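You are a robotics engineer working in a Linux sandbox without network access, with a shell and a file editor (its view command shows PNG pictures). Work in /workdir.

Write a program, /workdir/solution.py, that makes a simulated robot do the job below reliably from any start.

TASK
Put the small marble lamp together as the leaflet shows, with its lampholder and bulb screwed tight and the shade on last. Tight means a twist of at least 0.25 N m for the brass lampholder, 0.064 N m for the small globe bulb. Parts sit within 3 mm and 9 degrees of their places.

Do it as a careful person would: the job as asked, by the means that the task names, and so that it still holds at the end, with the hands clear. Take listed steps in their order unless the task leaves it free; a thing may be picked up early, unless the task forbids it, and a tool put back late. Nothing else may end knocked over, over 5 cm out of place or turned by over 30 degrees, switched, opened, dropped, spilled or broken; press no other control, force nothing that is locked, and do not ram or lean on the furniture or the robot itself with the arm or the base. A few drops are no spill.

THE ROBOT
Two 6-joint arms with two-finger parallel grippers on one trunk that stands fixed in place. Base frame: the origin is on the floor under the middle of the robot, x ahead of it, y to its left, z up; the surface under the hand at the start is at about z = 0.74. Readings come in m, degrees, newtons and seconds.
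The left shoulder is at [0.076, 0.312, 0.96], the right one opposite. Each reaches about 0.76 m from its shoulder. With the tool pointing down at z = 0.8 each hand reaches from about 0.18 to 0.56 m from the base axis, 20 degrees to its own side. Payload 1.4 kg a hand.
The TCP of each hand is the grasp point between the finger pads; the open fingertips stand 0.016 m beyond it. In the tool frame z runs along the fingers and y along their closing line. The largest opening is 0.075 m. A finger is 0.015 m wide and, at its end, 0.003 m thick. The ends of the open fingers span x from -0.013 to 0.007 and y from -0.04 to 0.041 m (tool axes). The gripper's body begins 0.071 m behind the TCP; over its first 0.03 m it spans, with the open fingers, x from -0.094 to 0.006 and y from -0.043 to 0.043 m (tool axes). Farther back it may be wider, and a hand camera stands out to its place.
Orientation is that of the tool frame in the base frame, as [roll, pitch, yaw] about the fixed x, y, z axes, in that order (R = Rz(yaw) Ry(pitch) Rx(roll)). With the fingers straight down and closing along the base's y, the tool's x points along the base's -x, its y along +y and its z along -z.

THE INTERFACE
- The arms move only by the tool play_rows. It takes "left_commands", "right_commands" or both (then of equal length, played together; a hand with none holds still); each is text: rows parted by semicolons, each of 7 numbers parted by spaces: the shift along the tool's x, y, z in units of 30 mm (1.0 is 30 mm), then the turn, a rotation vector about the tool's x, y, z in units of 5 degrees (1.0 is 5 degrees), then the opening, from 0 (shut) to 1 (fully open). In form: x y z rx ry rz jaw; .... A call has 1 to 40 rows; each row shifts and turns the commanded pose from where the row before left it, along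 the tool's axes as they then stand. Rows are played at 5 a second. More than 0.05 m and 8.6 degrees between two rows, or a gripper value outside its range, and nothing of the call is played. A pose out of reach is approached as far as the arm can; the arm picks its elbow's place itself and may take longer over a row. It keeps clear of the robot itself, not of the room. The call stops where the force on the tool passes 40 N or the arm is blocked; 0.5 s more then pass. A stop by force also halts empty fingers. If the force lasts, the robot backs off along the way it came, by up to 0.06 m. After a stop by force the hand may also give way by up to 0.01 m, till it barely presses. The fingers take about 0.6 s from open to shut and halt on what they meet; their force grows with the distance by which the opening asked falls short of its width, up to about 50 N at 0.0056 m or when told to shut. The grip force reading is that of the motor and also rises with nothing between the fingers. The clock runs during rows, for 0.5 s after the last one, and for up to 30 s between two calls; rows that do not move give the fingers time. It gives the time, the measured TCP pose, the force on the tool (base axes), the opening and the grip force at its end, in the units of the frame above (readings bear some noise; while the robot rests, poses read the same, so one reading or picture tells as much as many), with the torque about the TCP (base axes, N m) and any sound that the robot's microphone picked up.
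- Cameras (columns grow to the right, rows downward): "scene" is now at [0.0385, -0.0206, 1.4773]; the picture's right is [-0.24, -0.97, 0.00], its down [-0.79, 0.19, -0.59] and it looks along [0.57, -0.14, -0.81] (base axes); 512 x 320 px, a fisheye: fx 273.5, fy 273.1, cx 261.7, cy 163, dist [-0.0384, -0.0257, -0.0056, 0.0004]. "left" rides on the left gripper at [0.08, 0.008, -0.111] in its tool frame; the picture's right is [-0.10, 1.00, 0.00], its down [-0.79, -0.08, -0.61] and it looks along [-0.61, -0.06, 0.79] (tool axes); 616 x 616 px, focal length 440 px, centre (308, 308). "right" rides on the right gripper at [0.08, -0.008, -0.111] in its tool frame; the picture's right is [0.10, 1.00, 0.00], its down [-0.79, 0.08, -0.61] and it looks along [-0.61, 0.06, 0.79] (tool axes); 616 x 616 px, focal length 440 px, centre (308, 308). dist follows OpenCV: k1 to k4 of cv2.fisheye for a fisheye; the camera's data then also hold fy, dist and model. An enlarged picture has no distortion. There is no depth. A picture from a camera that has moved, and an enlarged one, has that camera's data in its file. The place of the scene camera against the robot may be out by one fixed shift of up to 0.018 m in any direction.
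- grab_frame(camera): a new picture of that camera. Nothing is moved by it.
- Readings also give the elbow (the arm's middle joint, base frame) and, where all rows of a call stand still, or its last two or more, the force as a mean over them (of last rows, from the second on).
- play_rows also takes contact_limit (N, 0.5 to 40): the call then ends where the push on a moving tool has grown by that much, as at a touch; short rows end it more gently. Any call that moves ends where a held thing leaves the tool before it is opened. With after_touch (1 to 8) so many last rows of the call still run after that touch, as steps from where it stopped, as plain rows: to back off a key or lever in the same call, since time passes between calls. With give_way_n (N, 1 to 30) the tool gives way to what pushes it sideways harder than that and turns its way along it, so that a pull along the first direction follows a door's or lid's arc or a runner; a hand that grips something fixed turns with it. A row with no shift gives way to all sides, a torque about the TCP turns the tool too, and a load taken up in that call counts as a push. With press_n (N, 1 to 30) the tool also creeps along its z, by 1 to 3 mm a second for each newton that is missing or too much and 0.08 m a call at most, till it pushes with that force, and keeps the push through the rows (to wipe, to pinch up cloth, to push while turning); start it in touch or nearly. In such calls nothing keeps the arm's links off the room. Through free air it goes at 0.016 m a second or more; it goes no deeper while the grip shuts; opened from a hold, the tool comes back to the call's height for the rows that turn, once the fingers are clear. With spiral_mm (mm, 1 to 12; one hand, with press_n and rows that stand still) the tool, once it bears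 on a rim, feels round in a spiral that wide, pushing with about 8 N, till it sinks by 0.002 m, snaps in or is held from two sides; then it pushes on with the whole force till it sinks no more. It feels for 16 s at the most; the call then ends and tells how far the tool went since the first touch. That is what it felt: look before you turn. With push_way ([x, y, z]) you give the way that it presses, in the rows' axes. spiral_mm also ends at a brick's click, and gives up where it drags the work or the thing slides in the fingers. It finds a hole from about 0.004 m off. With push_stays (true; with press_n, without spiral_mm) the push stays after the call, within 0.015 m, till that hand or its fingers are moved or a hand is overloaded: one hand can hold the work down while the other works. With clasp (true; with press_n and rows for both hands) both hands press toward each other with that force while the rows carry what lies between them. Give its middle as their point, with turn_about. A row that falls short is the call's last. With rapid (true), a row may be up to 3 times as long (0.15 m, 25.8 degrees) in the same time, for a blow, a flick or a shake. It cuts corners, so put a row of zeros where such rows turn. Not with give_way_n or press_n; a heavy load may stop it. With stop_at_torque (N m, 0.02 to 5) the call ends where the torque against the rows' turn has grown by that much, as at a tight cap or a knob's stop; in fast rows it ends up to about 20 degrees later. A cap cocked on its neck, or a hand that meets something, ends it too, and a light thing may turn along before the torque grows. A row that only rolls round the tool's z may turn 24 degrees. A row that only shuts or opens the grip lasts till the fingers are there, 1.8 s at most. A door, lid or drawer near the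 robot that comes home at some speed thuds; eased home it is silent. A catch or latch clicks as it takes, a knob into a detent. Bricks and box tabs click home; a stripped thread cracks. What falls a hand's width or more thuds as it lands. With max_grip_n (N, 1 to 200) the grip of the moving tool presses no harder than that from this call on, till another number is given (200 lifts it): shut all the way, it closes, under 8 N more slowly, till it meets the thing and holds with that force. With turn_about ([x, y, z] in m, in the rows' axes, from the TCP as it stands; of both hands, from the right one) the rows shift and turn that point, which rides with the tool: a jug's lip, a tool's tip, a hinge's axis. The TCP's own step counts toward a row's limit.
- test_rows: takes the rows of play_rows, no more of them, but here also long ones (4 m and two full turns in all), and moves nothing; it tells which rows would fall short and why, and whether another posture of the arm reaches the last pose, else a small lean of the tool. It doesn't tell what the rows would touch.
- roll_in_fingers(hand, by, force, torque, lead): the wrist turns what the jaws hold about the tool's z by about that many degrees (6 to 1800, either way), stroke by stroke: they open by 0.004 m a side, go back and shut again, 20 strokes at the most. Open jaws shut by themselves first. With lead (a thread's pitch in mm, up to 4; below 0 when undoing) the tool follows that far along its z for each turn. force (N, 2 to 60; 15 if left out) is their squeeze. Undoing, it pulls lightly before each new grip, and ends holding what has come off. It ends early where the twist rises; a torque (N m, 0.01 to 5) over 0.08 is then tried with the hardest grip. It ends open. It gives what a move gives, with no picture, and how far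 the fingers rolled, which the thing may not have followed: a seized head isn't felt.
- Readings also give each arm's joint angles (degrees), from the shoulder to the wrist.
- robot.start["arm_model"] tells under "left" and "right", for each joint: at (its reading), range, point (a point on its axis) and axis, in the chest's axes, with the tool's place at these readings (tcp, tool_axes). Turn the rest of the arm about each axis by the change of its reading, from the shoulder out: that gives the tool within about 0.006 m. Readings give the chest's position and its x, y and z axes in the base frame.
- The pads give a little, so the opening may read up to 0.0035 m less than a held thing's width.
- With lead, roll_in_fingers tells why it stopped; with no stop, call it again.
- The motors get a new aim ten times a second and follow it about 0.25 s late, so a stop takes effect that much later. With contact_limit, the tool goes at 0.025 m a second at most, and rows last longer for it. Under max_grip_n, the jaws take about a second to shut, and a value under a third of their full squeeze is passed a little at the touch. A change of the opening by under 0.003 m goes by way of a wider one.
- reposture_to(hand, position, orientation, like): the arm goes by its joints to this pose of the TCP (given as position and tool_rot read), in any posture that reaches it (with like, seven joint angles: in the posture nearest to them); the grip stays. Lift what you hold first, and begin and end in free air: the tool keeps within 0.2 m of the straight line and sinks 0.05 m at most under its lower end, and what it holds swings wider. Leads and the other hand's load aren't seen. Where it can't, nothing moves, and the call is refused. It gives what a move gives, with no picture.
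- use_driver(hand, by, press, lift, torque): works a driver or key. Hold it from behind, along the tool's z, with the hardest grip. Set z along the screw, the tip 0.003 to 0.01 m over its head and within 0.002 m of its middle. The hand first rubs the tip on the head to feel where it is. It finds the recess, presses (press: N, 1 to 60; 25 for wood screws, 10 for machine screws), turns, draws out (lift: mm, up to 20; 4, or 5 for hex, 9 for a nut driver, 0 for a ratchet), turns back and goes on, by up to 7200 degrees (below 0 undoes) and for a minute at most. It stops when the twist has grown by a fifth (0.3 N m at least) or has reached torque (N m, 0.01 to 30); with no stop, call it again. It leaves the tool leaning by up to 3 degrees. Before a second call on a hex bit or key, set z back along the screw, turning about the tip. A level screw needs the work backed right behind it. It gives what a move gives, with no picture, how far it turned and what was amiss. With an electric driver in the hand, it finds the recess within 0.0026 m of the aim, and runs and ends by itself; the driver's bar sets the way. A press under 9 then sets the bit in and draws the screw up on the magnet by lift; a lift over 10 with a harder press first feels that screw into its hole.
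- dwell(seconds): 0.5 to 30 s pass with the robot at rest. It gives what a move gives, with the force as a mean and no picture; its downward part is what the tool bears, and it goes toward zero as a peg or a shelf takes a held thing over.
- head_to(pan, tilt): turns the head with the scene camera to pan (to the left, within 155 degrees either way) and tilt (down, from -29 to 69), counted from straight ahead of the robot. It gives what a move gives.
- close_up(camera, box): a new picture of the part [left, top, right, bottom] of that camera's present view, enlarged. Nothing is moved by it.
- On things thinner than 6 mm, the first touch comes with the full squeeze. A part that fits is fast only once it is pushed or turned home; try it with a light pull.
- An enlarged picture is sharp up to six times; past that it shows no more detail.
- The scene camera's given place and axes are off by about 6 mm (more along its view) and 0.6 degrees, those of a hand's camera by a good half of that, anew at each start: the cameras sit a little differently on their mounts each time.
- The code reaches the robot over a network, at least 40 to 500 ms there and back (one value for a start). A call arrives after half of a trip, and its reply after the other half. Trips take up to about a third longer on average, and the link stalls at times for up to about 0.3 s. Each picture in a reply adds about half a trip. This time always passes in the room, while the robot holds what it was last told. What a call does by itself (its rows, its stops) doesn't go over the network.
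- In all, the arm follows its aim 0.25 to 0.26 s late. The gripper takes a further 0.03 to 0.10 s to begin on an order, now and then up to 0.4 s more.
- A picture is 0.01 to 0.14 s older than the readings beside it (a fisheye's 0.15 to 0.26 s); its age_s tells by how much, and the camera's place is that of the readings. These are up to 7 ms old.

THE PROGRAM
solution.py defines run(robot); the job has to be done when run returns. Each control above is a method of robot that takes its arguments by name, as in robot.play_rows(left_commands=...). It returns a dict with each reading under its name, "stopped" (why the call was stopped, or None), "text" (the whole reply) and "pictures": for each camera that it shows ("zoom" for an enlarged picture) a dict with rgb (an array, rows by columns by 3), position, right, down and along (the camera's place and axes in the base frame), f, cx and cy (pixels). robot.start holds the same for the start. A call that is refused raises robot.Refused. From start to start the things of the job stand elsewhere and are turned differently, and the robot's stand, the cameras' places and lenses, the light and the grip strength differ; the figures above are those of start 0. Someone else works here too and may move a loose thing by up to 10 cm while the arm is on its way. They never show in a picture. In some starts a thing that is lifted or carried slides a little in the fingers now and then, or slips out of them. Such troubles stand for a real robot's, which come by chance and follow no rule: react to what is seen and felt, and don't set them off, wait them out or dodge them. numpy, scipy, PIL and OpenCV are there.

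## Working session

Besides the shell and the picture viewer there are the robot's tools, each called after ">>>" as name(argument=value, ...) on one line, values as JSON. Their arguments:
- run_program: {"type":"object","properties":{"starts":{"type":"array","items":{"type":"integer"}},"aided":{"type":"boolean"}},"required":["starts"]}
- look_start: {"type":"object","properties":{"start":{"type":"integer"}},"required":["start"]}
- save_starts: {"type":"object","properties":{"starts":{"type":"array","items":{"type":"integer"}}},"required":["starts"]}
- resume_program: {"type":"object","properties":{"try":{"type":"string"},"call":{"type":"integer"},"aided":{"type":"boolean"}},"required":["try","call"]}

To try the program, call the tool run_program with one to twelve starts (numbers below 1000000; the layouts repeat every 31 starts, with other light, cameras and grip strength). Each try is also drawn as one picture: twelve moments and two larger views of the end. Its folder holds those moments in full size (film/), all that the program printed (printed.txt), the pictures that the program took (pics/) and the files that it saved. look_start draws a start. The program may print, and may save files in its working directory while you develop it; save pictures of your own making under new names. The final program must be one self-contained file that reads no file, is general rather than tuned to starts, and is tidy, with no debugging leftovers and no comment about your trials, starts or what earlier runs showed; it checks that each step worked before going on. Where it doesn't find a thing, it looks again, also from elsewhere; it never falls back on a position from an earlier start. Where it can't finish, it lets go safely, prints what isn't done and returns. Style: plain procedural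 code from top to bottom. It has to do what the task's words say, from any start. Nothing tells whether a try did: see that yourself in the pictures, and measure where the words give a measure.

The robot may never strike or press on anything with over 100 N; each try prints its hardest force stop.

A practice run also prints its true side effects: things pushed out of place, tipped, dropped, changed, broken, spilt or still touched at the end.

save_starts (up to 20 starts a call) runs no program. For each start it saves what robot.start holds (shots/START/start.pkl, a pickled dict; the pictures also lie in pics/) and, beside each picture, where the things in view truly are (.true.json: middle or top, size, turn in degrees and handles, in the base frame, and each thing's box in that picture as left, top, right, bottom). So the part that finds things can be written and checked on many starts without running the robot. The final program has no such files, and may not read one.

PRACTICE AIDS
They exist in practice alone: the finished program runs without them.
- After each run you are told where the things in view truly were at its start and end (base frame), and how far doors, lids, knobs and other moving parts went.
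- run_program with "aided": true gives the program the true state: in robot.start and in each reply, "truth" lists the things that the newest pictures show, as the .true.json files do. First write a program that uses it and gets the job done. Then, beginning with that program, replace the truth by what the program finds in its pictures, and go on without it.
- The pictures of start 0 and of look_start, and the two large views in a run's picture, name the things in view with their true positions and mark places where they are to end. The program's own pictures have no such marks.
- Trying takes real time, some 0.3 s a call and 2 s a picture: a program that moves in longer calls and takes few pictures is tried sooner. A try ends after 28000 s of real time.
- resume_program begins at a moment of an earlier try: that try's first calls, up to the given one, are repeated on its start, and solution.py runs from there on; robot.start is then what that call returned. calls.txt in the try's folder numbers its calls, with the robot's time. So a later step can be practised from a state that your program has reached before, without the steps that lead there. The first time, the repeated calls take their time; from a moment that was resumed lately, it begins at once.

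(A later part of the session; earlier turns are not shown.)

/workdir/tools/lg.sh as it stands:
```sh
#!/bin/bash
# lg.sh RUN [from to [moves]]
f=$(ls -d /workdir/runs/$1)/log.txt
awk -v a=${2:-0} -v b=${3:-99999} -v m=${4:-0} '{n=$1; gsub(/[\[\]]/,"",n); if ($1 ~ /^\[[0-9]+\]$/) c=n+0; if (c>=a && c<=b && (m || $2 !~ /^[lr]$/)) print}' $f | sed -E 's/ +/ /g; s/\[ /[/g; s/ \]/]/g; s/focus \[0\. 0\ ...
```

```bash
cd /workdir; cat src/70_plan.py src/80_job.py
```

```text
# ---------------------------------------------------------------- choosing grasps

NOTCH = 15 * DEG
RELAY_COST = 12


def like_turns(kind):
    """The turns about its axis that leave the part the same."""
    return np.arange(0, 360, PARTS[kind]["alike"]) * DEG


def like_turn(kind, T):
    """The one of those turns that is nearest to the pose's."""
    return yaw_of(T) - wrap(yaw_of(T), PARTS[kind]["alike"] * DEG)


def like_poses(part):
    """The part's pose and, for a slab on its edge, the one with its other face as the top."""
    flipped = twisted(part["T"], np.r_[0, 0, 0, part["T"][:3, 0] * np.pi], middle_of(part))
    return [part["T"], flipped] if part["kind"] in SLABS and lean_of(part["T"]) > 60 * DEG else [part["T"]]


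def spun(poses, turns):
    return np.array([upright([0, 0, 0], turn) for turn in turns])[:, None] @ poses


def hold_for(kind, T):
    return min((hold for hold in HOLDS if hold["kind"] == kind), key=lambda hold: abs(hold["tilt"] * DEG - lean_of(T)))


def grasps_for(hold):
    """Tool poses in the part's frame, by like turn and by way of gripping."""
    pad, spot, (least, most) = np.array(hold["pad"]) * MM, np.array(hold["spot"]) * MM, hold["slants"]
    ways = [pose(spot * [1, side, 1] - R @ pad, R) for side in ((1, -1) if spot[1] else (1,))
            for R in (tool_axes(0, slant * DEG) for slant in range(least, most + 1, 5))]
    if hold["kind"] == "shade":
        ways = [upright([0, 0, 0], k * NOTCH) @ way for k in range(8) for way in ways]
    return spun(ways, like_turns(hold["kind"]))


def open_width(hold):
    return min(hold["width"] * MM + 0.022, FULL_OPENING)


def strain(arm, hold, tools, heights, bodies):
    """How awkward it is for the arm to go through these heights above each tool pose; infinite if it can't."""
    balls = np.unique(np.r_[hand_balls(open_width(hold)), hand_balls(hold["width"] * MM)], axis=0)
    poses = (np.array([pose(UP * height) for height in heights])[:, None, None] @ tools).reshape(-1, 4, 4)
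    joints, bulky = joint_room(arm, poses), balls[:, 3] > 0.009
    cost = np.full(len(poses), np.inf)
    able = (joints > 3 * DEG) & (np.abs(poses[:, 2, 1]) < 0.55) & (poses[:, 2, 2] < -0.1)
    if able.any():
        gap, fingers = (room(arm, poses[able], some, bodies) for some in (balls[bulky], balls[~bulky]))
        cramp = 3 * (1 - gap / 0.025).clip(0) ** 2 + 20 * (1 - gap / (6 * MM)).clip(0)
        cramp += 3 * (fingers < 2 * MM) + 25 * (fingers < 0)
        bend = 6 * (1 - joints[able] / (15 * DEG)).clip(0) ** 2 + 20 * poses[able, 2, 1] ** 2
        cost[able] = np.where(np.minimum(gap, fingers + 2 * MM) > 0, cramp + bend, np.inf)
    return cost.reshape(len(heights), *tools.shape[:2]).max(0)


def picking_cost(w, arm, part, hold, tools):
    bodies = things_but(w, part, w["lamp"] if on_lamp(w, part) else None)
    cost = strain(arm, hold, tools, np.linspace(0, hold["hover"] * MM, 3), bodies)
    able = np.isfinite(cost)
    pads = tools[able, :3] @ np.r_[np.array(hold["pad"]) * MM, 1]
    for height in (0, hold["hover"] * MM):
        cost[able] += 15 * screened(raised(tools[able], height), pads, bodies)
    return cost


def drop_of(step, grasps):
    """How far above its seat the part must be let go, for the rod not to meet the palm."""
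    tip = ((ROD_TOP - SEAT[step]) * UP - grasps[..., :3, 3]) * grasps[..., :3, 2]
    return ((tip.sum(-1) + 0.056) / np.minimum(grasps[..., 2, 2], -0.01)).clip(0)


def placing_cost(w, arm, part, hold, grasps):
    step = w["done"]
    seat, bodies = raised(w["lamp"]["T"], SEAT[step]), things_but(w, part, w["lamp"])
    tools = seat @ grasps
    cost = strain(arm, hold, tools, np.linspace(0, ENTRY[step] - SEAT[step] + 0.025, 4), bodies)
    if part["kind"] in THREADS:
        cost += strain(arm, hold, seat @ upright([0, 0, 0], -2 * NOTCH) @ grasps, [0], bodies)
    drop, slant = drop_of(step, grasps) / MM, np.arctan2(-tools[..., 2, 0], -tools[..., 2, 2]) / DEG
    hidden_from_head = tools[..., 1, 1] ** 2
    cost += drop / 8 + ((slant - 40) / 35) ** 2 + 1.5 * hidden_from_head
    return np.where((drop > 15) | (slant < -12) | (slant > 78), np.inf, cost)


def best_grasp(w, part, T):
    """The cheapest way to take the part from this pose: cost, arm and grasp.

    A grasp with which the part can't go on the lamp costs more, as it must be put down and taken anew.
    """
    hold, choices = hold_for(part["kind"], T), []
    overhangs = part["kind"] == "band" and not hold["tilt"] and abs(T[2, 3] - TABLE - RIDGE) < 4 * MM
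    for arm, deeper in product([w[hand] for hand in HANDS], (0, 4) if overhangs else (0,)):
        grasps = raised(grasps_for(hold), -deeper * MM)
        tools, relay = T @ grasps, RELAY_COST + 8 * (grasps[0, :, 2, 2] + 0.85) ** 2
        cost = picking_cost(w, arm, part, hold, tools)
        cost += np.minimum(placing_cost(w, arm, part, hold, grasps).min(0), relay)
        for hand, tool in w["tried"]:
            cost += 1.5 * (hand == arm["name"]) * (np.abs(tools - tool).max((2, 3)) < 0.2)
        choices.append((cost.min() - deeper / 2, arm, grasps[np.unravel_index(cost.argmin(), cost.shape)]))
    return min(choices, key=lambda entry: entry[0])


def best_yaw(w, arm):
    """How to turn the held part on the lamp; None if the arm can't put it there as it is held."""
    turns = like_turns(arm["held"]["kind"])
    cost = placing_cost(w, arm, arm["held"], arm["hold"], spun([inv(arm["grip"])], turns))[:, 0]
    return turns[cost.argmin()] if cost.min() < RELAY_COST + 2 else None


def best_spot(w, arm):
    """A free place on the table for the held part, and a way to rest there, from which it is easy to take on."""
    part, grasp, choices = arm["held"], inv(arm["grip"]), []
    places = table_grid(0.04)[3:11, 7:-6].reshape(-1, 3)
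    gaps = clearance(places[:, None] + UP * [[0.01], [0.06]], np.full(2, 0.75 * width_of(part)), things_but(w, part))
    frames = np.array([[upright(place, yaw) for yaw in np.arange(24) * NOTCH] for place in places])
    tilts = [hold["tilt"] for hold in HOLDS if hold["kind"] == part["kind"] and hold["tilt"] <= arm["hold"]["tilt"]]
    for tilt, flip in ((tilt, flip) for tilt in tilts for flip in ((0, np.pi) if tilt % 180 else (0,))):
        spots = frames @ resting(part["shape"], tilt) @ upright([0, 0, 0], flip - like_turn(part["kind"], grasp))
        cost = picking_cost(w, arm, part, arm["hold"], spots @ grasp)
        cost += np.where(gaps > 0.015, 2 - 40 * gaps, np.inf)[:, None] + tilt / 10
        for i, j in np.random.default_rng(len(w["troubles"])).permutation(np.argwhere(cost < cost.min() + 1.5))[:30]:
            choices.append((cost[i, j] + best_grasp(w, part, spots[i, j])[0] + abs(places[i, 1]), spots[i, j]))
    if not choices:
        raise RuntimeError(f"there is no free place for the {part['kind']}")
    return min(choices, key=lambda entry: entry[0])[1]


def best_stroke(w, arm, yaw):
    """The first and the last yaw of a clockwise stroke that takes in the held part's present one."""
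    part, yaws = arm["held"], yaw + np.arange(6, -7, -1) * NOTCH
    tools = raised(w["lamp"]["T"], SEAT[w["done"]]) @ spun([inv(arm["grip"])], yaws)
    cost = strain(arm, arm["hold"], tools, [0, 0.01], things_but(w, part, w["lamp"]))[:, 0].clip(0, 9)
    _, first, last = min((cost[a:b + 1].max() + 0.6 * (a - b) - 0.01 * a, yaws[a], yaws[b])
                         for a in range(7) for b in range(max(a + 2, 6), a + 7))
    return first, last


# ---------------------------------------------------------------- handling the parts

def holds(arm):
    return abs(arm["opening"] / MM + 1.5 - arm["hold"]["width"]) < 5 and arm["opening"] > 0.4 * MM


def check_hold(arm):
    if not holds(arm):
        raise RuntimeError(f"the {arm['hold']['kind']} isn't between the fingers")


def check_look(w, arm, focus, **options):
    if look(w, arm, focus, **options) or screened(true_pose(arm), middle_of(focus), []) > 0.3:
        return
    move(w, arm, [arm["aim"]])
    if not look(w, arm, focus, **options):
        raise RuntimeError(f"the {focus['kind']}{' or the held part' if arm['held'] else ''} isn't where it should be")


def close_on(w, arm, part):
    set_jaw(w, arm, 0, max_grip_n=PARTS[part["kind"]]["force"])
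    check_hold(arm)
    arm["held"] = part


def reach_for(w, parts):
    """Bring a hand over the one of these parts that is easiest to take. Returns the arm, the part and the grasp."""
    choices = [(*best_grasp(w, part, T), part, T) for part in parts for T in like_poses(part)]
    cost, arm, grasp, part, part["T"] = min(choices, key=lambda entry: entry[0])
    if np.isinf(cost):
        raise RuntimeError(f"no hand can take the {part['kind']}")
    w["tried"].append((arm["name"], part["T"] @ grasp))
    park(w, w[OTHER[arm["name"]]])
    arm["hold"] = hold_for(part["kind"], part["T"])
    arm["jaw"] = open_width(arm["hold"])
    travel(w, arm, raised(part["T"] @ grasp, arm["hold"]["hover"] * MM))
    return arm, part, grasp


def take(w):
    """Grip the next part, and lift it unless it is on the rod or in its thread already. Returns the arm."""
    kind = ORDER[w["done"]]
    if not things_of(w, kind):
        search(w, kind)
    parts = [part for part in things_of(w, kind) if on_lamp(w, part)] or things_of(w, kind)
    if not parts:
        raise RuntimeError(f"the {kind} isn't in sight")
    arm, part, grasp = reach_for(w, parts)
    for _ in range(3):
        if w["done"] not in w["troubles"] or on_lamp(w, part) or not lies_askew(w, arm, part):
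            break
        arm, part, grasp = reach_for(w, parts)
    check_look(w, arm, part)
    settle(w, arm, raised(part["T"] @ grasp, arm["hold"]["hover"] * MM - 0.015), 2 * MM)
    if lower(w, arm, raised(part["T"] @ grasp, 3 * MM), 0.012, force=6) > 4 * MM:
        raise RuntimeError(f"the hand can't get down to the {kind}")
    check_look(w, arm, part)
    settle(w, arm, part["T"] @ grasp)
    if rests(arm):
        bear_down(w, arm, 1.5)
    close_on(w, arm, part)
    arm["grip"], arm["load"], arm["aim"] = inv(true_pose(arm)) @ part["T"], PARTS[kind]["weight"], arm["read"]
    if kind == "shade" or not on_lamp(w, part):
        lift(w, arm, 0.085 if on_lamp(w, part) else 0.04)
        check_hold(arm)
    return arm


def put_down(w, arm):
    part, spot = arm["held"], best_spot(w, arm)
    travel(w, arm, raised(spot @ inv(arm["grip"]), 0.03))
    look(w, arm, part, from_head=True)
    settle(w, arm, raised(spot @ inv(arm["grip"]), 0.015), 2 * MM)
    lower(w, arm, raised(spot @ inv(arm["grip"]), -0.01), 0.004, guided=True, force=3.5)
    bear_down(w, arm, 0.3)
    let_go(w, arm, open_width(arm["hold"]))
    part["T"] = twisted(spot, twist_between(spot, part["T"], spot[:3, 3]) * [1, 1, 0, 0, 0, 1], spot[:3, 3])
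    lift(w, arm, arm["hold"]["hover"] * MM)


def tool_for(w, arm, yaw, height):
    """Where the tool must be for the held part to stand on the lamp's axis."""
    return w["lamp"]["T"] @ upright(UP * height, yaw) @ inv(arm["grip"])


def line_up(w, arm, yaw):
    """Hold the part over the lamp, looking and correcting till a new look changes nothing."""
    entry = ENTRY[w["done"]]
    travel(w, arm, tool_for(w, arm, yaw, entry + 0.022))
    for count in range(4):
        check_hold(arm)
        before = arm["held"]["T"]
        check_look(w, arm, w["lamp"], from_head=True)
        if arm["held"]["kind"] == "shade":
            see_spokes(w, arm["held"])
        change = twist_between(before, arm["held"]["T"], before[:3, 3])
        settle(w, arm, tool_for(w, arm, yaw, entry + 0.007), 1.3 * MM)
        if count and np.linalg.norm(change[:3]) < 1.5 * MM and abs(change[5]) < 2 * DEG:
            return


def rub_round(w, arm, yaw, radius, guided):
    """Press the held part lightly on what it has caught on, and take it once round the lamp's axis with a wiggle."""
    part, about = arm["held"], arm["held"]["T"][:3, 3]
    way = twist_between(arm["read"], reading_for(arm, tool_for(w, arm, yaw, height_of(part))), about)
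    middle = twisted(arm["read"], way * (0.5 if guided else 1), about)
    arm["load"] = PARTS[part["kind"]]["weight"] - (2.2 if guided else 1.3)
    move(w, arm, [twisted(middle, radius * np.array([np.cos(a), np.sin(a), 0, 0, 0, 12 * np.sin(2 * a)]), about)
                  for a in np.arange(13) * np.pi / 6] + [middle])
    arm["load"] = PARTS[part["kind"]]["weight"]


def hop(w, arm, yaw, grip, count):
    """Lift the held part off what it has caught on, and bring it over the next spot of a widening spiral."""
    height, angle = height_of(arm["held"]), count * 137.5 * DEG
    arm["aim"], arm["grip"] = arm["read"], grip @ pose(rot(UP * angle) @ [1.5 * MM * np.sqrt(count + 2), 0, 0])
    lift(w, arm, 5 * MM)
    settle(w, arm, tool_for(w, arm, yaw, height + 5 * MM), 1.3 * MM)


def slide_on(w, arm, yaw):
    """Lower the held part onto the lamp, as far as it goes without turning."""
    step, kind = w["done"], arm["held"]["kind"]
    rest = SEAT[step] + (THREADS[kind]["length"] if kind in THREADS else drop_of(step, inv(arm["grip"])))
    on_rod, stages = ENTRY[step] == ROD_TOP, [(ENTRY[step] - 0.008, 0.004, False)]
    if kind not in THREADS:
        stages += [(ENTRY[step] - 0.03, 0.007, on_rod), (rest + 0.006, 0.016 if on_rod else 0.008, on_rod)]
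    for height, stride, guided in stages:
        grip, count = arm["grip"], 0
        while lower(w, arm, tool_for(w, arm, yaw, height), stride, guided) > 4 * MM:
            if count == (3 if kind == "bulb" else 12):
                raise RuntimeError(f"the {kind} doesn't go down")
            if kind == "shade":
                hop(w, arm, yaw, grip, count)
            else:
                rub_round(w, arm, yaw, (2 + count % 4.5) * MM, guided)
            count += 1
    lower(w, arm, tool_for(w, arm, yaw, rest - 1 * MM), 0.004, guided=True)


def grip_anew(w, arm, yaw, first, height):
    """Open the fingers, swing them back round the part to the start of a stroke, and close them."""
    part = arm["held"]
    let_go(w, arm, open_width(arm["hold"]) - 0.004)
    move(w, arm, [reading_for(arm, tool_for(w, arm, turn, height)) for turn in [*np.linspace(yaw, first, 13), first]])
    for _ in range(3):
        settle(w, arm, tool_for(w, arm, first, height), 2.5 * MM)
        set_jaw(w, arm, 0, max_grip_n=PARTS[part["kind"]]["force"])
        if holds(arm):
            break
        let_go(w, arm, open_width(arm["hold"]) - 0.004)
        arm["grip"] = arm["grip"] @ pose(-UP * 2.5 * MM)
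        lift(w, arm, 2.5 * MM)
    check_hold(arm)
    arm["held"] = part


def screw_in(w, arm, yaw):
    """Turn the held part clockwise, notch by notch and stroke by stroke, till the twist says that it is tight."""
    part, seat = arm["held"], SEAT[w["done"]]
    check_look(w, arm, w["lamp"], from_head=True)
    if np.linalg.norm(part["T"][:2, 3] - w["lamp"]["T"][:2, 3]) > 5 * MM or lean_of(part["T"]) > 10 * DEG:
        rise_clear(w, arm)
        raise RuntimeError(f"the {part['kind']} has missed its thread")
    thread, height = THREADS[part["kind"]], min(height_of(part), seat + THREADS[part["kind"]]["length"])
    first, last = best_stroke(w, arm, yaw)
    twists = [0.05] * 5
    while min(*twists[-2:], np.mean(twists[-4:])) < min(np.median(twists), 0.2) + thread["tight"]:
        if height < seat - 1.5 * thread["pitch"]:
            raise RuntimeError(f"the {part['kind']} doesn't get tight")
        if yaw < last + 2 * DEG:
            grip_anew(w, arm, yaw, first, max(height, seat))
            yaw = first
        angle = min(yaw - last, NOTCH if twists[-1] < np.median(twists) + 0.09 else 3 * DEG)
        yaw, height, arm["load"] = yaw - angle, height - thread["pitch"] * angle / (2 * np.pi), -1.0
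        move(w, arm, [reading_for(arm, tool_for(w, arm, yaw, max(height, seat)))])
        twists.append(arm["twist"])


def leave(w, arm, yaw):
    """Let go of the part on the lamp, see where it sits, and take the hand away."""
    part = arm["held"]
    if part["kind"] not in THREADS:
        bear_down(w, arm, 0.5)
    let_go(w, arm, open_width(arm["hold"]))
    part["T"] = w["lamp"]["T"] @ upright(UP * SEAT[w["done"]], yaw)
    rise_clear(w, arm)
    check_look(w, arm, part, from_head=True)
    if part["kind"] == "shade":
        park(w, arm)
        see_spokes(w, part)


def rise_clear(w, arm):
    """Go straight up, till the hand and its load are above what stands near."""
    now = true_pose(arm)[:3, 3]
    near = [thing for thing in things_but(w, arm["held"]) if np.linalg.norm(thing["T"][:2, 3] - now[:2]) < 0.11]
    top = max([levels_of(thing).max() for thing in near if thing["kind"] != "leaflet"] + [TABLE + 0.02])
    lowest = min(now[2] - 0.02, levels_of(arm["held"]).min() if arm["held"] else np.inf)
    if lowest < top + 0.01:
        lift(w, arm, top + 0.015 - lowest)


def seated_part(w):
    """The part of the present step, if it has been seen in its place on the lamp."""
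    for part in things_of(w, ORDER[w["done"]]):
        off = inv(raised(w["lamp"]["T"], SEAT[w["done"]])) @ part["T"]
        turned_right = part["kind"] != "shade" or abs(wrap(yaw_of(off), 120 * DEG)) < 6.5 * DEG
        if on_lamp(w, part) and abs(off[2, 3]) < 4 * MM and lean_of(off) < 4 * DEG and turned_right:
            return part
    return None


def fit_part(w):
    """Bring the next part from wherever it is to its place on the lamp."""
    kind, arm = ORDER[w["done"]], next((w[hand] for hand in HANDS if w[hand]["held"]), None)
    if arm or kind in THREADS or not seated_part(w):
        arm = arm or take(w)
        for _ in range(3):
            if best_yaw(w, arm) is None and not on_lamp(w, arm["held"]):
                put_down(w, arm)
                arm = take(w)
        if on_lamp(w, arm["held"]):
            yaw = like_turn(kind, inv(w["lamp"]["T"]) @ arm["held"]["T"])
        else:
            yaw = best_yaw(w, arm)
            if yaw is None:
                raise RuntimeError(f"no hand can bring the {kind} to the lamp")
            line_up(w, arm, yaw)
        slide_on(w, arm, yaw)
        if kind in THREADS:
            screw_in(w, arm, yaw)
        leave(w, arm, yaw)
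    part = seated_part(w)
    if not part:
        raise RuntimeError(f"the {kind} doesn't sit right")
    w["things"] = things_but(w, part)
    w["lamp"]["shape"] = w["lamp"]["shape"] + lifted(part["shape"], SEAT[w["done"]])
    w["done"], w["tried"] = w["done"] + 1, []


# ---------------------------------------------------------------- the job

def back_off(w):
    """After a trouble: open the fingers unless they carry a part that is free to come along, and take the arms away."""
    for arm in (w[hand] for hand in HANDS):
        part = arm["held"]
        if part and (not holds(arm) or (on_lamp(w, part) and part["kind"] != "shade")):
            w["things"] = things_but(w, part)
            let_go(w, arm, open_width(arm["hold"]))
        elif not part and arm["jaw"] == 0:
            let_go(w, arm, arm["opening"] + 0.022)
        rise_clear(w, arm)
    for arm in (w[hand] for hand in HANDS):
        arm["adrift"] |= bool(w["troubles"]) and not parked(arm)
        park(w, arm)


def new_world(robot):
    w = {"robot": robot, "things": [], "scene": np.eye(4), "lamp": {"shape": SHAPES["foot"]}, "done": 0, "tried": [],
         "troubles": []}
    for hand in HANDS:
        w[hand] = new_arm(hand, robot.start)
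    robot.head_to(pan=0, tilt=60)
    return w


def empty_hands(w):
    for arm in (w[hand] for hand in HANDS if w[hand]["held"]):
        put_down(w, arm)
        park(w, arm)


def assemble(w):
    """Go on with the lamp from wherever things stand. A part that gives trouble again is sought and taken anew."""
    kind, troubles = ORDER[w["done"]], w["troubles"].count(w["done"])
    back_off(w)
    survey(w)
    for hand in HANDS[::-1]:
        if not w[hand]["calibrated"]:
            park(w, w[OTHER[hand]])
            calibrate(w, w[hand])
    if troubles in (3, 6, 9):
        empty_hands(w)
        w["things"] = things_but(w, *[part for part in things_of(w, kind) if not on_lamp(w, part)])
        search(w, kind)
    while w["done"] < len(ORDER):
        fit_part(w)


def attempt(w, work):
    try:
        work(w)
    except (RuntimeError, ValueError, w["robot"].Refused) as trouble:
        print(f"After {w['done']} of {len(ORDER)} parts: {trouble}.")
        w["troubles"].append(w["done"])


def run(robot):
    w = new_world(robot)
    while w["done"] < len(ORDER) and w["troubles"].count(w["done"]) < 12:
        attempt(w, assemble)
    for work in (back_off, empty_hands, back_off):
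        attempt(w, work)
    print("The lamp is put together." if w["done"] == len(ORDER) else f"Not fitted: {', '.join(ORDER[w['done']:])}.")
```

```bash
cd /workdir; cat src/60_look.py
```

```text
# ---------------------------------------------------------------- looking

STANDING = firmness([1.5, 1.5, 0.2], [FLAT, FLAT, 1.5])
THREADED = firmness([0.5, 0.5, 3], [0.2, 0.2, 1.5])


def scene_view(w, box):
    picture = w["robot"].close_up(camera="scene", box=[int(edge) for edge in box])["pictures"]["zoom"]
    view = make_view(picture, w["scene"])
    arms = [body for hand in HANDS for body in arm_bodies(hand, true_pose(w[hand]), w[hand]["opening"])]
    view["arms"] = [dict(body, T=inv(view["T"]) @ body["T"]) for body in arms + [TRUNK]]
    return view


def scene_close_up(w, point, radius):
    """An enlarged view of the scene camera round a point."""
    lens = w["lens"]
    x, y, z = apply(inv(w["scene"] @ camera_pose(lens)), point)
    angle = np.arctan2(np.hypot(x, y), z)
    angle *= 1 + sum(k * angle ** (2 * n + 2) for n, k in enumerate(lens["dist"]))
    half = np.clip(lens["f"] * radius / np.linalg.norm([x, y, z]), 42, 155)
    middle = [lens["cx"], lens["cy"]] + lens["f"] * angle * unit(np.array([x, y]))
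    middle = middle.clip(half, np.array(lens["rgb"].shape[1::-1]) - half)
    return scene_view(w, [*(middle - half), *(middle + half)])


def table_view(w):
    """A sharp view of the whole table."""
    w["lens"] = w["robot"].grab_frame(camera="scene")["pictures"]["scene"]
    return mosaic([scene_view(w, [left, top, left + 136, top + 136]) for left in (72, 190, 308) for top in (56, 136)])


def trunk_offset(view, middle, outward, length):
    """How far from its place an edge of the trunk shows. It is the first step in tone, going outward."""
    offsets = np.outer(np.arange(-32, 33) * MM, outward)
    edge = middle + np.outer(np.linspace(-0.5, 0.5, 31) * length, np.cross(outward, UP))
    pixels = project(view, edge + offsets[:, None])
    tone = sample(view["tone"], pixels)
    steps = np.median(np.linalg.norm(tone[4:] - tone[:-4], axis=2) * in_picture(view, pixels[2:-2]), axis=1)
    first = (steps > 6).argmax()
    return offsets[2 + first + steps[first:first + 5].argmax()] * (steps.max() > 6)


def level_scene(w, view):
    """Correct the scene camera so that the things found stand upright on the table, and the trunk is in its place."""
    ties = [(view, None, view["read"], firmness(12, 0.6))]
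    ties += [(thing, None, thing["T"], firmness([50, 50, FLAT], [FLAT, FLAT, 3])) for thing in w["things"]]
    bodies = [thing for thing in w["things"] if thing["kind"] != "leaflet"]
    adjust([view], bodies, [], ties, view["T"][:3, 3], (6, 5, 4, 3, 2, 2, 1.5))
    x, y, z = TRUNK_CORNER
    for share, edge in ((1, ([x, 0, z], [1, 0, 0], 0.2)), (1, ([x - 0.01, y, z], [0, 1, 0], 0.01)),
                        (0.5, ([x - 0.01, -y, z], [0, -1, 0], 0.01))):
        back = pose(-share * trunk_offset(view, *edge))
        for thing in w["things"] + [view]:
            thing["T"] = back @ thing["T"]
    w["scene"] = view["T"] @ inv(view["read"])
    for leaflet in things_of(w, "leaflet"):
        lay_on(view, leaflet, bodies, [-2 * DEG, 0, 2 * DEG], 0.04)


def things_of(w, kind):
    return [thing for thing in w["things"] if thing["kind"] == kind]


def missing(w, kind):
    """How many things of this kind should be on the table and aren't accounted for."""
    return (EXTRAS + ORDER[w["done"]:]).count(kind) - len(things_of(w, kind))


def find_all(w, view, colours, *kinds, least=0.25):
    """Find the missing things of these kinds, the surest first.

    Once the work has begun, parts may have fallen over, against something or onto the tray.
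    """
    while any(missing(w, kind) for kind in kinds):
        rests, known = [(kind, 0) for kind in kinds], w["things"]
        if w["done"] or w["tried"]:
            rests += [(hold["kind"], hold["tilt"]) for hold in HOLDS if hold["tilt"]] + [*product(SLABS, (25, 55))]
            known = things_but(w, *things_of(w, "tray"))
        found = [find(view, colours, kind, w["lamp"]["shape"] if kind == "foot" else SHAPES[kind],
                      known if kind == ORDER[w["done"]] else w["things"], tilt)
                 for kind, tilt in rests if kind in kinds and missing(w, kind)]
        thing = max(found, key=lambda entry: entry["likeness"])
        if thing["likeness"] < least:
            return
        if thing["kind"] == ORDER[w["done"]]:
            lift_onto(view, thing, things_of(w, "tray") + things_of(w, "band"))
        w["things"].append(thing)


def find_bands(w, view, colours):
    """Bands that lie on the tray's ridges."""
    for tray in things_of(w, "tray"):
        for ridge in tray["shape"][1:]:
            band = {"kind": "band", "shape": SHAPES["band"], "T": tray["T"] @ pose([0, ridge["middle"][1], RIDGE])}
            lay_on(view, band, w["things"], [-2 * DEG, 0, 2 * DEG], 0.004)
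            known = any(np.linalg.norm(middle_of(other) - middle_of(band)) < 0.02 for other in things_of(w, "band"))
            shows = support(view, band, [])[0] > max(support(view, dict(tray, shape=[ridge]), [])[0], 0.3)
            if missing(w, "band") and shows and coloured(view, band, [], colours) > 0.6 and not known:
                w["things"].append(band)


def in_place(view, thing, things, colours):
    others = [other for other in things if other is not thing and other["kind"] != "tray"]
    share, count = support(view, thing, things)
    return coloured(view, thing, others, colours) > 0.45 and (share > 0.4 or count < 8)


def on_lamp(w, part):
    off = np.linalg.norm(part["T"][:2, 3] - w["lamp"]["T"][:2, 3])
    return off < 0.012 and 0.01 < height_of(part) < ENTRY[w["done"]] - 0.004


def find_on_lamp(w, view, colours):
    """The part of the present step, if it has been left at some height on the lamp or has fallen on its plate."""
    step, kind, foot = w["done"], ORDER[w["done"]], w["lamp"]["T"]
    tries = [{"kind": kind, "shape": SHAPES[kind], "T": raised(foot, height)}
             for height in np.arange(SEAT[step], ENTRY[step] - 0.004, MM)]
    for hold, x, y in product(HOLDS, (-0.04, 0, 0.04), (-0.04, 0, 0.04)):
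        if hold["kind"] == kind and (x or y):
            part = dict(tries[0], T=foot @ pose([x, y, PLATE]) @ resting(SHAPES[kind], hold["tilt"]))
            lay_on(view, part, w["things"], turns_to_try(kind, hold["tilt"]), 0.025)
            on_plate = 0.02 < np.abs(apply(inv(foot), middle_of(part))[:2]).max() < 0.067
            if on_plate and support(view, part, w["things"])[1] > 25:
                tries.append(part)
    part = max(tries, key=lambda thing: support(view, thing, w["things"])[0] * coloured(view, thing, [], colours))
    if support(view, part, w["things"])[0] > 0.55 and coloured(view, part, [], colours) > 0.6:
        w["things"].append(part)


def turn_by_marks(w, thing, marks, turns):
    """Give the thing the one of these turns at which its brass marks stand out, if one clearly does."""
    view, scores = scene_close_up(w, middle_of(thing), 0.1), np.zeros(len(turns))
    _, green, blue = np.moveaxis(np.log(cv2.GaussianBlur(view["rgb"], (0, 0), 1.5) + 4), 2, 0)
    for k, turn in enumerate(turns):
        eye, points = view["T"][:3, 3], apply(thing["T"] @ upright([0, 0, 0], turn), marks * MM)
        seen = ~hidden(eye, 0.99 * points[0] + 0.01 * eye, w["things"]) & ~behind_arms(view, points[0])
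        yellow = sample(green - blue, project(view, points))
        scores[k] = (np.tanh((yellow[0] - yellow[1:].max(0)).clip(0) / 0.3) - 0.25) @ seen
    best = turns[scores.argmax()]
    if scores.max() > scores[np.abs(wrap(turns - best, 120 * DEG)) > 6 * DEG].max() + 4:
        thing["T"] = thing["T"] @ upright([0, 0, 0], best)


def see_spokes(w, shade):
    turn_by_marks(w, shade, SPOKES, np.arange(-60, 60, 0.5) * DEG)
    for arm in (w[hand] for hand in HANDS if w[hand]["held"] is shade):
        arm["grip"] = inv(true_pose(arm)) @ shade["T"]


def survey(w):
    """Keep the things that still show where they were, and find the others."""
    view, first = table_view(w), not any(w[hand]["calibrated"] for hand in HANDS)
    colours = colour_masks(view)
    held = [w[hand]["held"] for hand in HANDS if w[hand]["held"]]
    w["things"] = held + [thing for thing in things_but(w, *held) if in_place(view, thing, w["things"], colours)]
    for kind in ("leaflet", "foot"):
        find_all(w, view, colours, kind)
    if missing(w, "foot"):
        if first:
            w["robot"].head_to(pan=25 * (-1) ** len(w["troubles"]), tilt=55)
            w["things"] = []
        raise RuntimeError("the lamp's foot isn't in sight")
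    w["lamp"] = things_of(w, "foot")[0]
    if w["tried"] and missing(w, ORDER[w["done"]]):
        find_on_lamp(w, view, colours)
    for kind in ("shade", "tray"):
        find_all(w, view, colours, kind)
    if first:
        level_scene(w, view)
    find_bands(w, view, colours)
    for kinds in (["holder", "ring", "band"], ["taper", "flared", "bulb"], ["green"]):
        find_all(w, view, colours, *kinds)
    if w["troubles"].count(w["done"]) > 1:
        find_all(w, view, colours, ORDER[w["done"]], least=0.12)
    if first:
        level_scene(w, view)
    turn_by_marks(w, w["lamp"], DOT, np.arange(4) * 90 * DEG)
    for shade in things_of(w, "shade"):
        if not any(shade is part for part in held):
            see_spokes(w, shade)


def mount_of(arm):
    return twisted(np.eye(4), arm["errors"][MOUNT], CAMERA)


def hand_picture(w, arm):
    return w["robot"].grab_frame(camera=arm["name"])["pictures"][arm["name"]]


def hand_view(arm, picture):
    tool = true_pose(arm)
    view = make_view(picture, tool @ mount_of(arm) @ inv(arm["read"]))
    view["arms"] = hand_bodies(inv(view["T"]) @ tool, arm["opening"]) + [dict(TRUNK, T=inv(view["T"]))]
    return view


def learn(arm, model, twist, after):
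    """Update the arm's errors from the twist that a fit gave its camera, and the covariance it left."""
    before = model @ arm["doubt"] @ model.T
    gain = arm["doubt"] @ model.T @ np.linalg.inv(before)
    arm["errors"] = arm["errors"] + gain @ twist
    arm["doubt"] = arm["doubt"] - gain @ (before - after) @ gain.T


def see_fingers(arm, picture):
    """Learn the camera's place on the hand from where the fingers show."""
    view = hand_view(arm, picture)
    view["T"], view["arms"] = inv(true_pose(arm)) @ view["T"], []
    start, fingers = view["T"], fingers_at(np.eye(4), arm["opening"], FINGER_LINES)
    points, ways = (np.concatenate(part) for part in zip(*[outline(view, finger, []) for finger in fingers]))
    doubt = arm["doubt"][MOUNT, MOUNT]
    shift = best_shift(view, points, ways, 12000 * np.sqrt(doubt[1, 1]))[1]
    view["T"] = start @ pose(np.r_[-shift * 0.13 / view["f"], 0])
    after = adjust([view], fingers, [], [(view, None, start, np.linalg.inv(doubt))], CAMERA, (8, 6, 4, 3, 2, 1.5))
    if min(support(view, finger, [])[0] for finger in fingers) > 0.6:
        learn(arm, np.eye(len(ERROR_SPREAD))[MOUNT], twist_between(start, view["T"], CAMERA), after)


def in_fingers(arm):
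    """How a held part may lie against where it is taken to be."""
    part = PARTS[arm["held"]["kind"]]
    return firmness([part["slide"], 0.7, 3], part["wobble"], rot(UP * yaw_of(true_pose(arm))))


def borne_out(views, body, bodies):
    """The share of the body's outline that these views bear out; a glimpse of it counts for less."""
    shares, counts = np.array([support(view, body, bodies) for view in views]).T
    return shares @ np.sqrt(counts) / (np.sqrt(counts).sum() + 1)


def seek_in_fingers(arm, views, part, bodies):
    """Fit the held part anew, from all the ways in which it may have slid or turned between the fingers."""
    tool, start, slide = true_pose(arm), part["T"], 2 * PARTS[part["kind"]]["slide"]
    axes, about = rot(UP * yaw_of(tool)), apply(tool, np.array(arm["hold"]["pad"]) * MM)
    ways = product((-slide, 0, slide), (-12, -6, 0, 6), [0], (-10, 0, 10))
    if part["kind"] == "bulb":
        ways = product([0], (-6, 0), range(-30, 31, 10), range(-30, 31, 10))
    tries = [(borne_out(views, part, bodies) + 0.05, start)]
    for ahead, up, roll, pitch in ways:
        part["T"] = twisted(start, np.r_[axes @ [ahead, 0, up] * MM, axes @ [roll, pitch, 0] * DEG], about)
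        for reaches in ((8, 5), (3, 1.5)):
            adjust(views, [part], bodies, [(part, None, part["T"], in_fingers(arm) / 4)], about, reaches)
        far = np.linalg.norm(twist_between(start, part["T"], about) * np.repeat([5, 0.25], 3))
        tries.append((borne_out(views, part, bodies) - far, part["T"]))
    part["T"] = max(tries, key=lambda entry: entry[0])[1]


def look(w, arm, focus, from_head=False, picture=None):
    """Fit the hand's camera, the thing in focus and any held part to new pictures.

    Returns whether they all showed as expected; only then is anything learnt.
    """
    held, about = arm["held"], true_pose(arm)[:3, 3]
    view = hand_view(arm, picture or hand_picture(w, arm))
    start, model = view["T"], error_model(arm["name"], arm["read"], arm["load"], about)
    doubt = model @ arm["doubt"] @ model.T
    near = [thing for thing in w["things"] if thing is focus or thing is held or
            (thing["kind"] not in ("leaflet", "shade") and in_picture(view, project(view, middle_of(thing)), -60))]
    screens = [thing for thing in w["things"] if not any(thing is other for other in near)]
    views = [view]
    if from_head:
        views.append(scene_close_up(w, middle_of(held or focus) - UP * 0.03, 0.06 + width_of(held or focus) / 2))
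    places = [v["T"] for v in views]
    swing = 3 * np.sqrt(np.trace(doubt[3:, 3:]) + np.trace(doubt[:3, :3]) / 0.2 ** 2)
    for coarse in (swing > 4 * DEG, swing <= 4 * DEG):
        copies = [dict(thing) for thing in near]
        checked = [copy for copy, thing in zip(copies, near) if thing is focus or thing is held]
        for v, T in zip(views, places):
            v["T"] = T
        ties = [(view, None, start, np.linalg.inv(doubt))] + [(v, None, v["T"], firmness(0.8, 0.15)) for v in views[1:]]
        for copy, thing in zip(copies, near):
            firm = (in_fingers(arm) if thing is held else 100 * STANDING if thing is w["lamp"] else
                    THREADED if on_lamp(w, thing) else STANDING)
            ties.append((copy, view if thing is held else None, thing["T"], firm))
        standing = [copy for copy, thing in zip(copies, near) if thing is not held]
        if coarse and standing:
            swing_camera(view, standing, screens, np.clip(swing, 5.5 * DEG, 12 * DEG))
            for copy, thing in zip(copies, near):
                if thing is held:
                    copy["T"] = view["T"] @ inv(start) @ thing["T"]
        after = adjust(views, copies, screens, ties, about, (12, 8, 6, 4, 3, 2, 1.5))
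        for copy, thing in zip(copies, near):
            if thing is held and borne_out(views, copy, copies + screens) < 0.7:
                seek_in_fingers(arm, views, copy, copies + screens)
        if all(borne_out(views, copy, copies + screens) > (0.46 if arm["calibrated"] else 0.56) for copy in checked):
            learn(arm, model, twist_between(start, view["T"], about), after[:6, :6])
            for copy, thing in zip(copies, near):
                if thing is held or (thing is focus and thing is not w["lamp"]):
                    thing["T"] = copy["T"]
            if held:
                arm["grip"] = inv(true_pose(arm)) @ held["T"]
            return True
    return False


def likely_poses(view, part):
    """The part turned about its middle in all ways, the slighter ones more finely; the poses that fit best."""
    about, rough = middle_of(part), []
    for turn in np.random.default_rng(0).normal(size=(3000, 3)) * np.linspace(5, 70, 3000)[:, None] * DEG:
        T = twisted(part["T"], np.r_[0, 0, 0, turn], about)
        points, ways = outline(dict(view, arms=[]), dict(part, T=T), [], 10)
        if len(points) and (T[2, 2] > 0 or part["kind"] not in SLABS):
            score, shift = best_shift(view, points, ways, 50)
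            way = view["T"][:3, :2] @ shift * apply(inv(view["T"]), about)[2] / view["f"]
            rough.append((score * np.sqrt(len(points)), pose(way) @ T))
    return [T for _, T in sorted(rough, key=lambda entry: entry[0])[-80:]]


def lies_askew(w, arm, part):
    """Fit a loose part anew, in all the ways that it may lean on something. Tells whether it lies much otherwise."""
    picture = hand_picture(w, arm)
    look(w, arm, part, picture=picture)
    start, about = part["T"], middle_of(part)
    view, head = hand_view(arm, picture), scene_close_up(w, about, 0.08)
    best = max(borne_out([view, head], part, things_but(w, part)) + 0.13, 0.55)
    for T in likely_poses(view, part) if best < 0.85 else []:
        trial, views = dict(part, T=T), [view, dict(head)]
        adjust([view], [trial], [], [(trial, None, T, firmness(5, 8))], about, (10, 7, 5, 3))
        ties = [(trial, None, trial["T"], firmness(5, 8)), (views[1], None, head["T"], firmness(1.5, FLAT))]
        adjust(views, [trial], [], ties, about, (6, 4, 3, 1.5))
        score = borne_out(views, trial, []) - 3 * np.linalg.norm(middle_of(trial) - about)
        if score > best and levels_of(trial).min() > TABLE - 0.004:
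            alike = [trial["T"] @ upright([0, 0, 0], turn) for turn in like_turns(part["kind"])]
            best, part["T"] = score, min(alike, key=lambda T: T[2, 0])
    if np.linalg.norm((part["T"] - start)[:3, 2]) < 3 * DEG and np.linalg.norm(middle_of(part) - about) < 6 * MM:
        part["T"] = part["T"] @ upright([0, 0, 0], like_turn(part["kind"], inv(part["T"]) @ start))
        return False
    return True


def search(w, kind):
    """Look over the table with the hands' cameras, for a part that the head doesn't see."""
    for hand, (x, y, heading) in product(HANDS, ((0.25, 0.22, -95), (0.5, 0.22, -70), (0.36, 0.25, 70))):
        arm, goal = w[hand], pose([x, y * SIDE[hand], 0.97], tool_axes(heading * DEG * SIDE[hand], 0))
        if missing(w, kind) and room(arm, [goal], hand_balls(FULL_OPENING), w["things"])[0] > 0.02:
            park(w, w[OTHER[hand]])
            arm["jaw"] = FULL_OPENING
            travel(w, arm, goal)
            view = hand_view(arm, hand_picture(w, arm))
            colours = colour_masks(view)
            find_bands(w, view, colours)
            find_all(w, view, colours, kind)


def calibrate(w, arm):
    """Learn the arm's errors by looking at the lamp's foot from several sides."""
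    hand, foot = arm["name"], w["lamp"]["T"][:3, 3]
    bearing, seen = stance_of(hand, w["lamp"]["T"])[0], 0
    stands = [(-30, 15, 0.15, 0.19, 0.07), (5, 25, 0.14, 0.17, 0.05),
              (40, 25, 0.13, 0.16, 0.065), (20, 45, 0.12, 0.14, 0.06)]
    for turn, slant, back, height, jaw in np.roll(stands, -len(w["troubles"]), axis=0):
        heading = bearing - SIDE[hand] * turn * DEG
        goal = pose(foot + [-back * np.cos(heading), -back * np.sin(heading), height], tool_axes(heading, slant * DEG))
        gap = room(arm, [goal], hand_balls(FULL_OPENING), obstacles(w, arm))[0]
        if gap > 0.025 and joint_room(arm, goal) > 6 * DEG:
            arm["jaw"] = jaw
            travel(w, arm, goal)
            picture = hand_picture(w, arm)
            see_fingers(arm, picture)
            if not look(w, arm, w["lamp"], picture=picture):
                break
            seen += 1
    if not seen:
        raise RuntimeError(f"the {hand} hand's camera doesn't show the lamp's foot")
    arm["calibrated"], arm["misread"] = True, joints_for(hand, arm["read"])[0] - joints_for(hand, true_pose(arm))[0]
```

```bash
cd /workdir; cp -r src src_048; tools/lg.sh 048_start187 70 96 1 | cut -c1-260
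```

```text
[70] spokes -52.7 -> -52.7 TRUE yaw 98.0 tilt 0 z [0.74 0.83] diff [-1.6 -0.5 0.]
[70] survey [2.7 -8.2 12.9 -0.4 0.1 -0.]
[70] leaflet [760.6 84. 740.] yaw -1.2 lean 0.0 0.68 
[70] foot [403.8 19.2 740.] yaw -0.0 lean 0.0 0.51 
[70] shade [610.4 -254.5 740.] yaw -52.7 lean 0.0 0.52 TRUE yaw 98.0 tilt 0 z [0.74 0.83] diff [-1.6 -0.5 0.]
[70] tray [490.3 295.4 740.] yaw -0.0 lean 0.0 0.44 
[70] band [489.6 294.7 755.] yaw 1.0 lean 0.0 0.00 TRUE yaw -90.0 tilt 0 z [0.755 0.76] diff [-0.4 -0.3 0.5]
[70] band [489.7 365.1 755.] yaw 0.4 lean 0.0 0.00 TRUE yaw -90.0 tilt 0 z [0.755 0.76] diff [-0.3 0.1 0.5]
[70] holder [241.4 -244.2 740.] yaw 0.0 lean 0.0 0.84 TRUE yaw -146.0 tilt 0 z [0.74 0.778] diff [-0.6 -1.2 0.]
[70] ring [348.9 -341. 740.] yaw 0.1 lean 0.0 0.57 
[70] taper [423. 470.3 740.] yaw -35.6 lean 0.0 0.80 TRUE yaw 144.0 tilt 0 z [0.74 0.8] diff [0. 1.3 -0.]
[70] bulb [314.4 -94.6 740.] yaw -0.0 lean 0.0 0.72 TRUE yaw 22.0 tilt 0 z [0.74 0.804] diff [-0.6 -0.6 0.1]
[70] flared [260.2 -1.7 740.] yaw 9.4 lean 0.0 0.58 TRUE yaw 99.0 tilt 0 z [0.74 0.79] diff [-0.8 -0.7 -0.]
[70] green [608.6 275.2 740.] yaw -11.8 lean 0.0 0.70 TRUE yaw -12.0 tilt 0 z [0.74 0.754] diff [-0.4 -0.8 0.]
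[70] green [251.3 88.8 740.] yaw 2.6 lean 0.0 0.64 TRUE yaw 93.0 tilt 0 z [0.74 0.754] diff [-0.7 -0.2 -0.]
[70] band [333.2 -2.9 755.6] yaw 179.8 lean 55.0 0.73 TRUE yaw -90.0 tilt 126 z [0.74 0.774] diff [-0.8 -0.9 -0.]
[70] ==== step 1 band
[70] TROUBLE no hand can take the band [assemble fit_part take reach_for]
[70] attempt: no hand can take the band
[79] spokes -52.7 -> -52.7 TRUE yaw 98.0 tilt 0 z [0.74 0.83] diff [-1.6 -0.5 0.]
[79] survey [2.7 -8.2 12.9 -0.4 0.1 -0.]
[79] leaflet [760.6 84. 740.] yaw -1.2 lean 0.0 0.68 
[79] foot [403.8 19.2 740.] yaw -0.0 lean 0.0 0.51 
[79] shade [610.4 -254.5 740.] yaw -52.7 lean 0.0 0.52 TRUE yaw 98.0 tilt 0 z [0.74 0.83] diff [-1.6 -0.5 0.]
[79] tray [490.3 295.4 740.] yaw -0.0 lean 0.0 0.44 
[79] band [489.6 294.7 755.] yaw 1.0 lean 0.0 0.00 TRUE yaw -90.0 tilt 0 z [0.755 0.76] diff [-0.4 -0.3 0.5]
[79] band [489.7 365.1 755.] yaw 0.4 lean 0.0 0.00 TRUE yaw -90.0 tilt 0 z [0.755 0.76] diff [-0.3 0.1 0.5]
[79] holder [241.4 -244.2 740.] yaw 0.0 lean 0.0 0.84 TRUE yaw -146.0 tilt 0 z [0.74 0.778] diff [-0.6 -1.2 0.]
[79] ring [348.9 -341. 740.] yaw 0.1 lean 0.0 0.57 
[79] taper [423. 470.3 740.] yaw -35.6 lean 0.0 0.80 TRUE yaw 144.0 tilt 0 z [0.74 0.8] diff [0. 1.3 -0.]
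[79] bulb [314.4 -94.6 740.] yaw -0.0 lean 0.0 0.72 TRUE yaw 22.0 tilt 0 z [0.74 0.804] diff [-0.6 -0.6 0.1]
[79] flared [260.2 -1.7 740.] yaw 9.4 lean 0.0 0.58 TRUE yaw 99.0 tilt 0 z [0.74 0.79] diff [-0.8 -0.7 -0.]
[79] green [608.6 275.2 740.] yaw -11.8 lean 0.0 0.70 TRUE yaw -12.0 tilt 0 z [0.74 0.754] diff [-0.4 -0.8 0.]
[79] green [251.3 88.8 740.] yaw 2.6 lean 0.0 0.64 TRUE yaw 93.0 tilt 0 z [0.74 0.754] diff [-0.7 -0.2 -0.]
[79] band [333.2 -2.9 755.6] yaw 179.8 lean 55.0 0.73 TRUE yaw -90.0 tilt 126 z [0.74 0.774] diff [-0.8 -0.9 -0.]
[80] l t174 n34 true [251.4 219.8 970.8] yaw -94.7 lag [1.5 -0.2 0.8 -0.1 0.4 0.3] F [1.1 0.8 0.6] T [-0.16 0.27 0.] Tz 0.01 o 75.1 g 0.0 
[82] l t180 n17 true [500.1 220.1 965.1] yaw -70.2 lag [0.6 -0.1 -3.9 -1.2 -4.9 -0.3] F [0.1 -0. -1.] T [0.09 0.09 -0.04] Tz -0.02 o 75.1 g 0.1 
[84] l t188 n32 true [360.6 250.6 967.8] yaw 69.7 lag [0.6 0.6 -2.2 0. 0.1 -0.3] F [0.3 0.3 -1.1] T [-0.09 0.02 -0.07] Tz -0.03 o 75.1 g 0.0 
[85] ==== step 1 band
[86] l t197 n30 true [169.8 560.7 979.2] yaw 50.2 lag [-0.2 0.7 -0.8 -0.1 0.4 0.2] F [0.6 0.2 -0.4] T [-0.01 0.16 0.06] Tz 0.06 o 75.1 g 0.1 
[88] r t208 n42 true [335.2 -3.4 823.7] yaw 172.8 lag [3.9 -10.6 21. -1.3 -2.6 -3.9] F [0.2 -0.8 6.4] T [0.03 0.03 -0.63] Tz -0.17 o 59.9 g 0.0 
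[89] ** MOVED marble lamp foot [0.405 0.04 0.846] -90.0 11
[89] look right band False [band 0.07/39] tool [0. -0. 0. 0. 0. 0.] focus [-0. 0. 0. 0.] TRUE yaw -90.0 tilt 118 z [0.74 0.776] diff [4.4 2.8 -7.7]
[90] askew True [326.7 -5.5 760.4] yaw -152.2 lean 59.9 TRUE yaw -90.0 tilt 118 z [0.74 0.776] diff [-4.5 -3.6 3.7]
[90] TROUBLE no hand can take the band [assemble fit_part take reach_for]
[90] attempt: no hand can take the band
[91] r t217 n10 true [330.1 6.8 940.8] yaw 175.7 lag [1.3 1.2 -1.3 14. -8.1 0.] F [0.5 0.1 -0.4] T [-0.09 0.09 -0.01] Tz 0.03 o 59.9 g 0.0 
[93] r t228 n43 true [170.9 -559.8 979.6] yaw -49.8 lag [0.9 0.3 -0.4 0.2 0. 0.2] F [0.4 0. -0.1] T [0.02 0.06 0.01] Tz 0.03 o 59.9 g 0.1 
[94] r t230 n4 true [172.3 -560.5 979.6] yaw -49.8 lag [2.4 -0.4 -0.4 0.2 -0.2 0.2] F [1. -0.1 -0.2] T [0.04 0.12 -0.02] Tz -0.01 o 59.9 g 0.1 
[95] r t232 n4 true [168.8 -560.7 979.6] yaw -50.3 lag [-1.2 -0.7 -0.4 -0. 0.1 -0.3] F [-0.6 -0.4 -0.2] T [0.05 -0.1 0.] Tz -0.02 o 59.9 g 0.1 
[96] ** MOVED brass band [0.335 -0.001 0.742] -80.0 180
```

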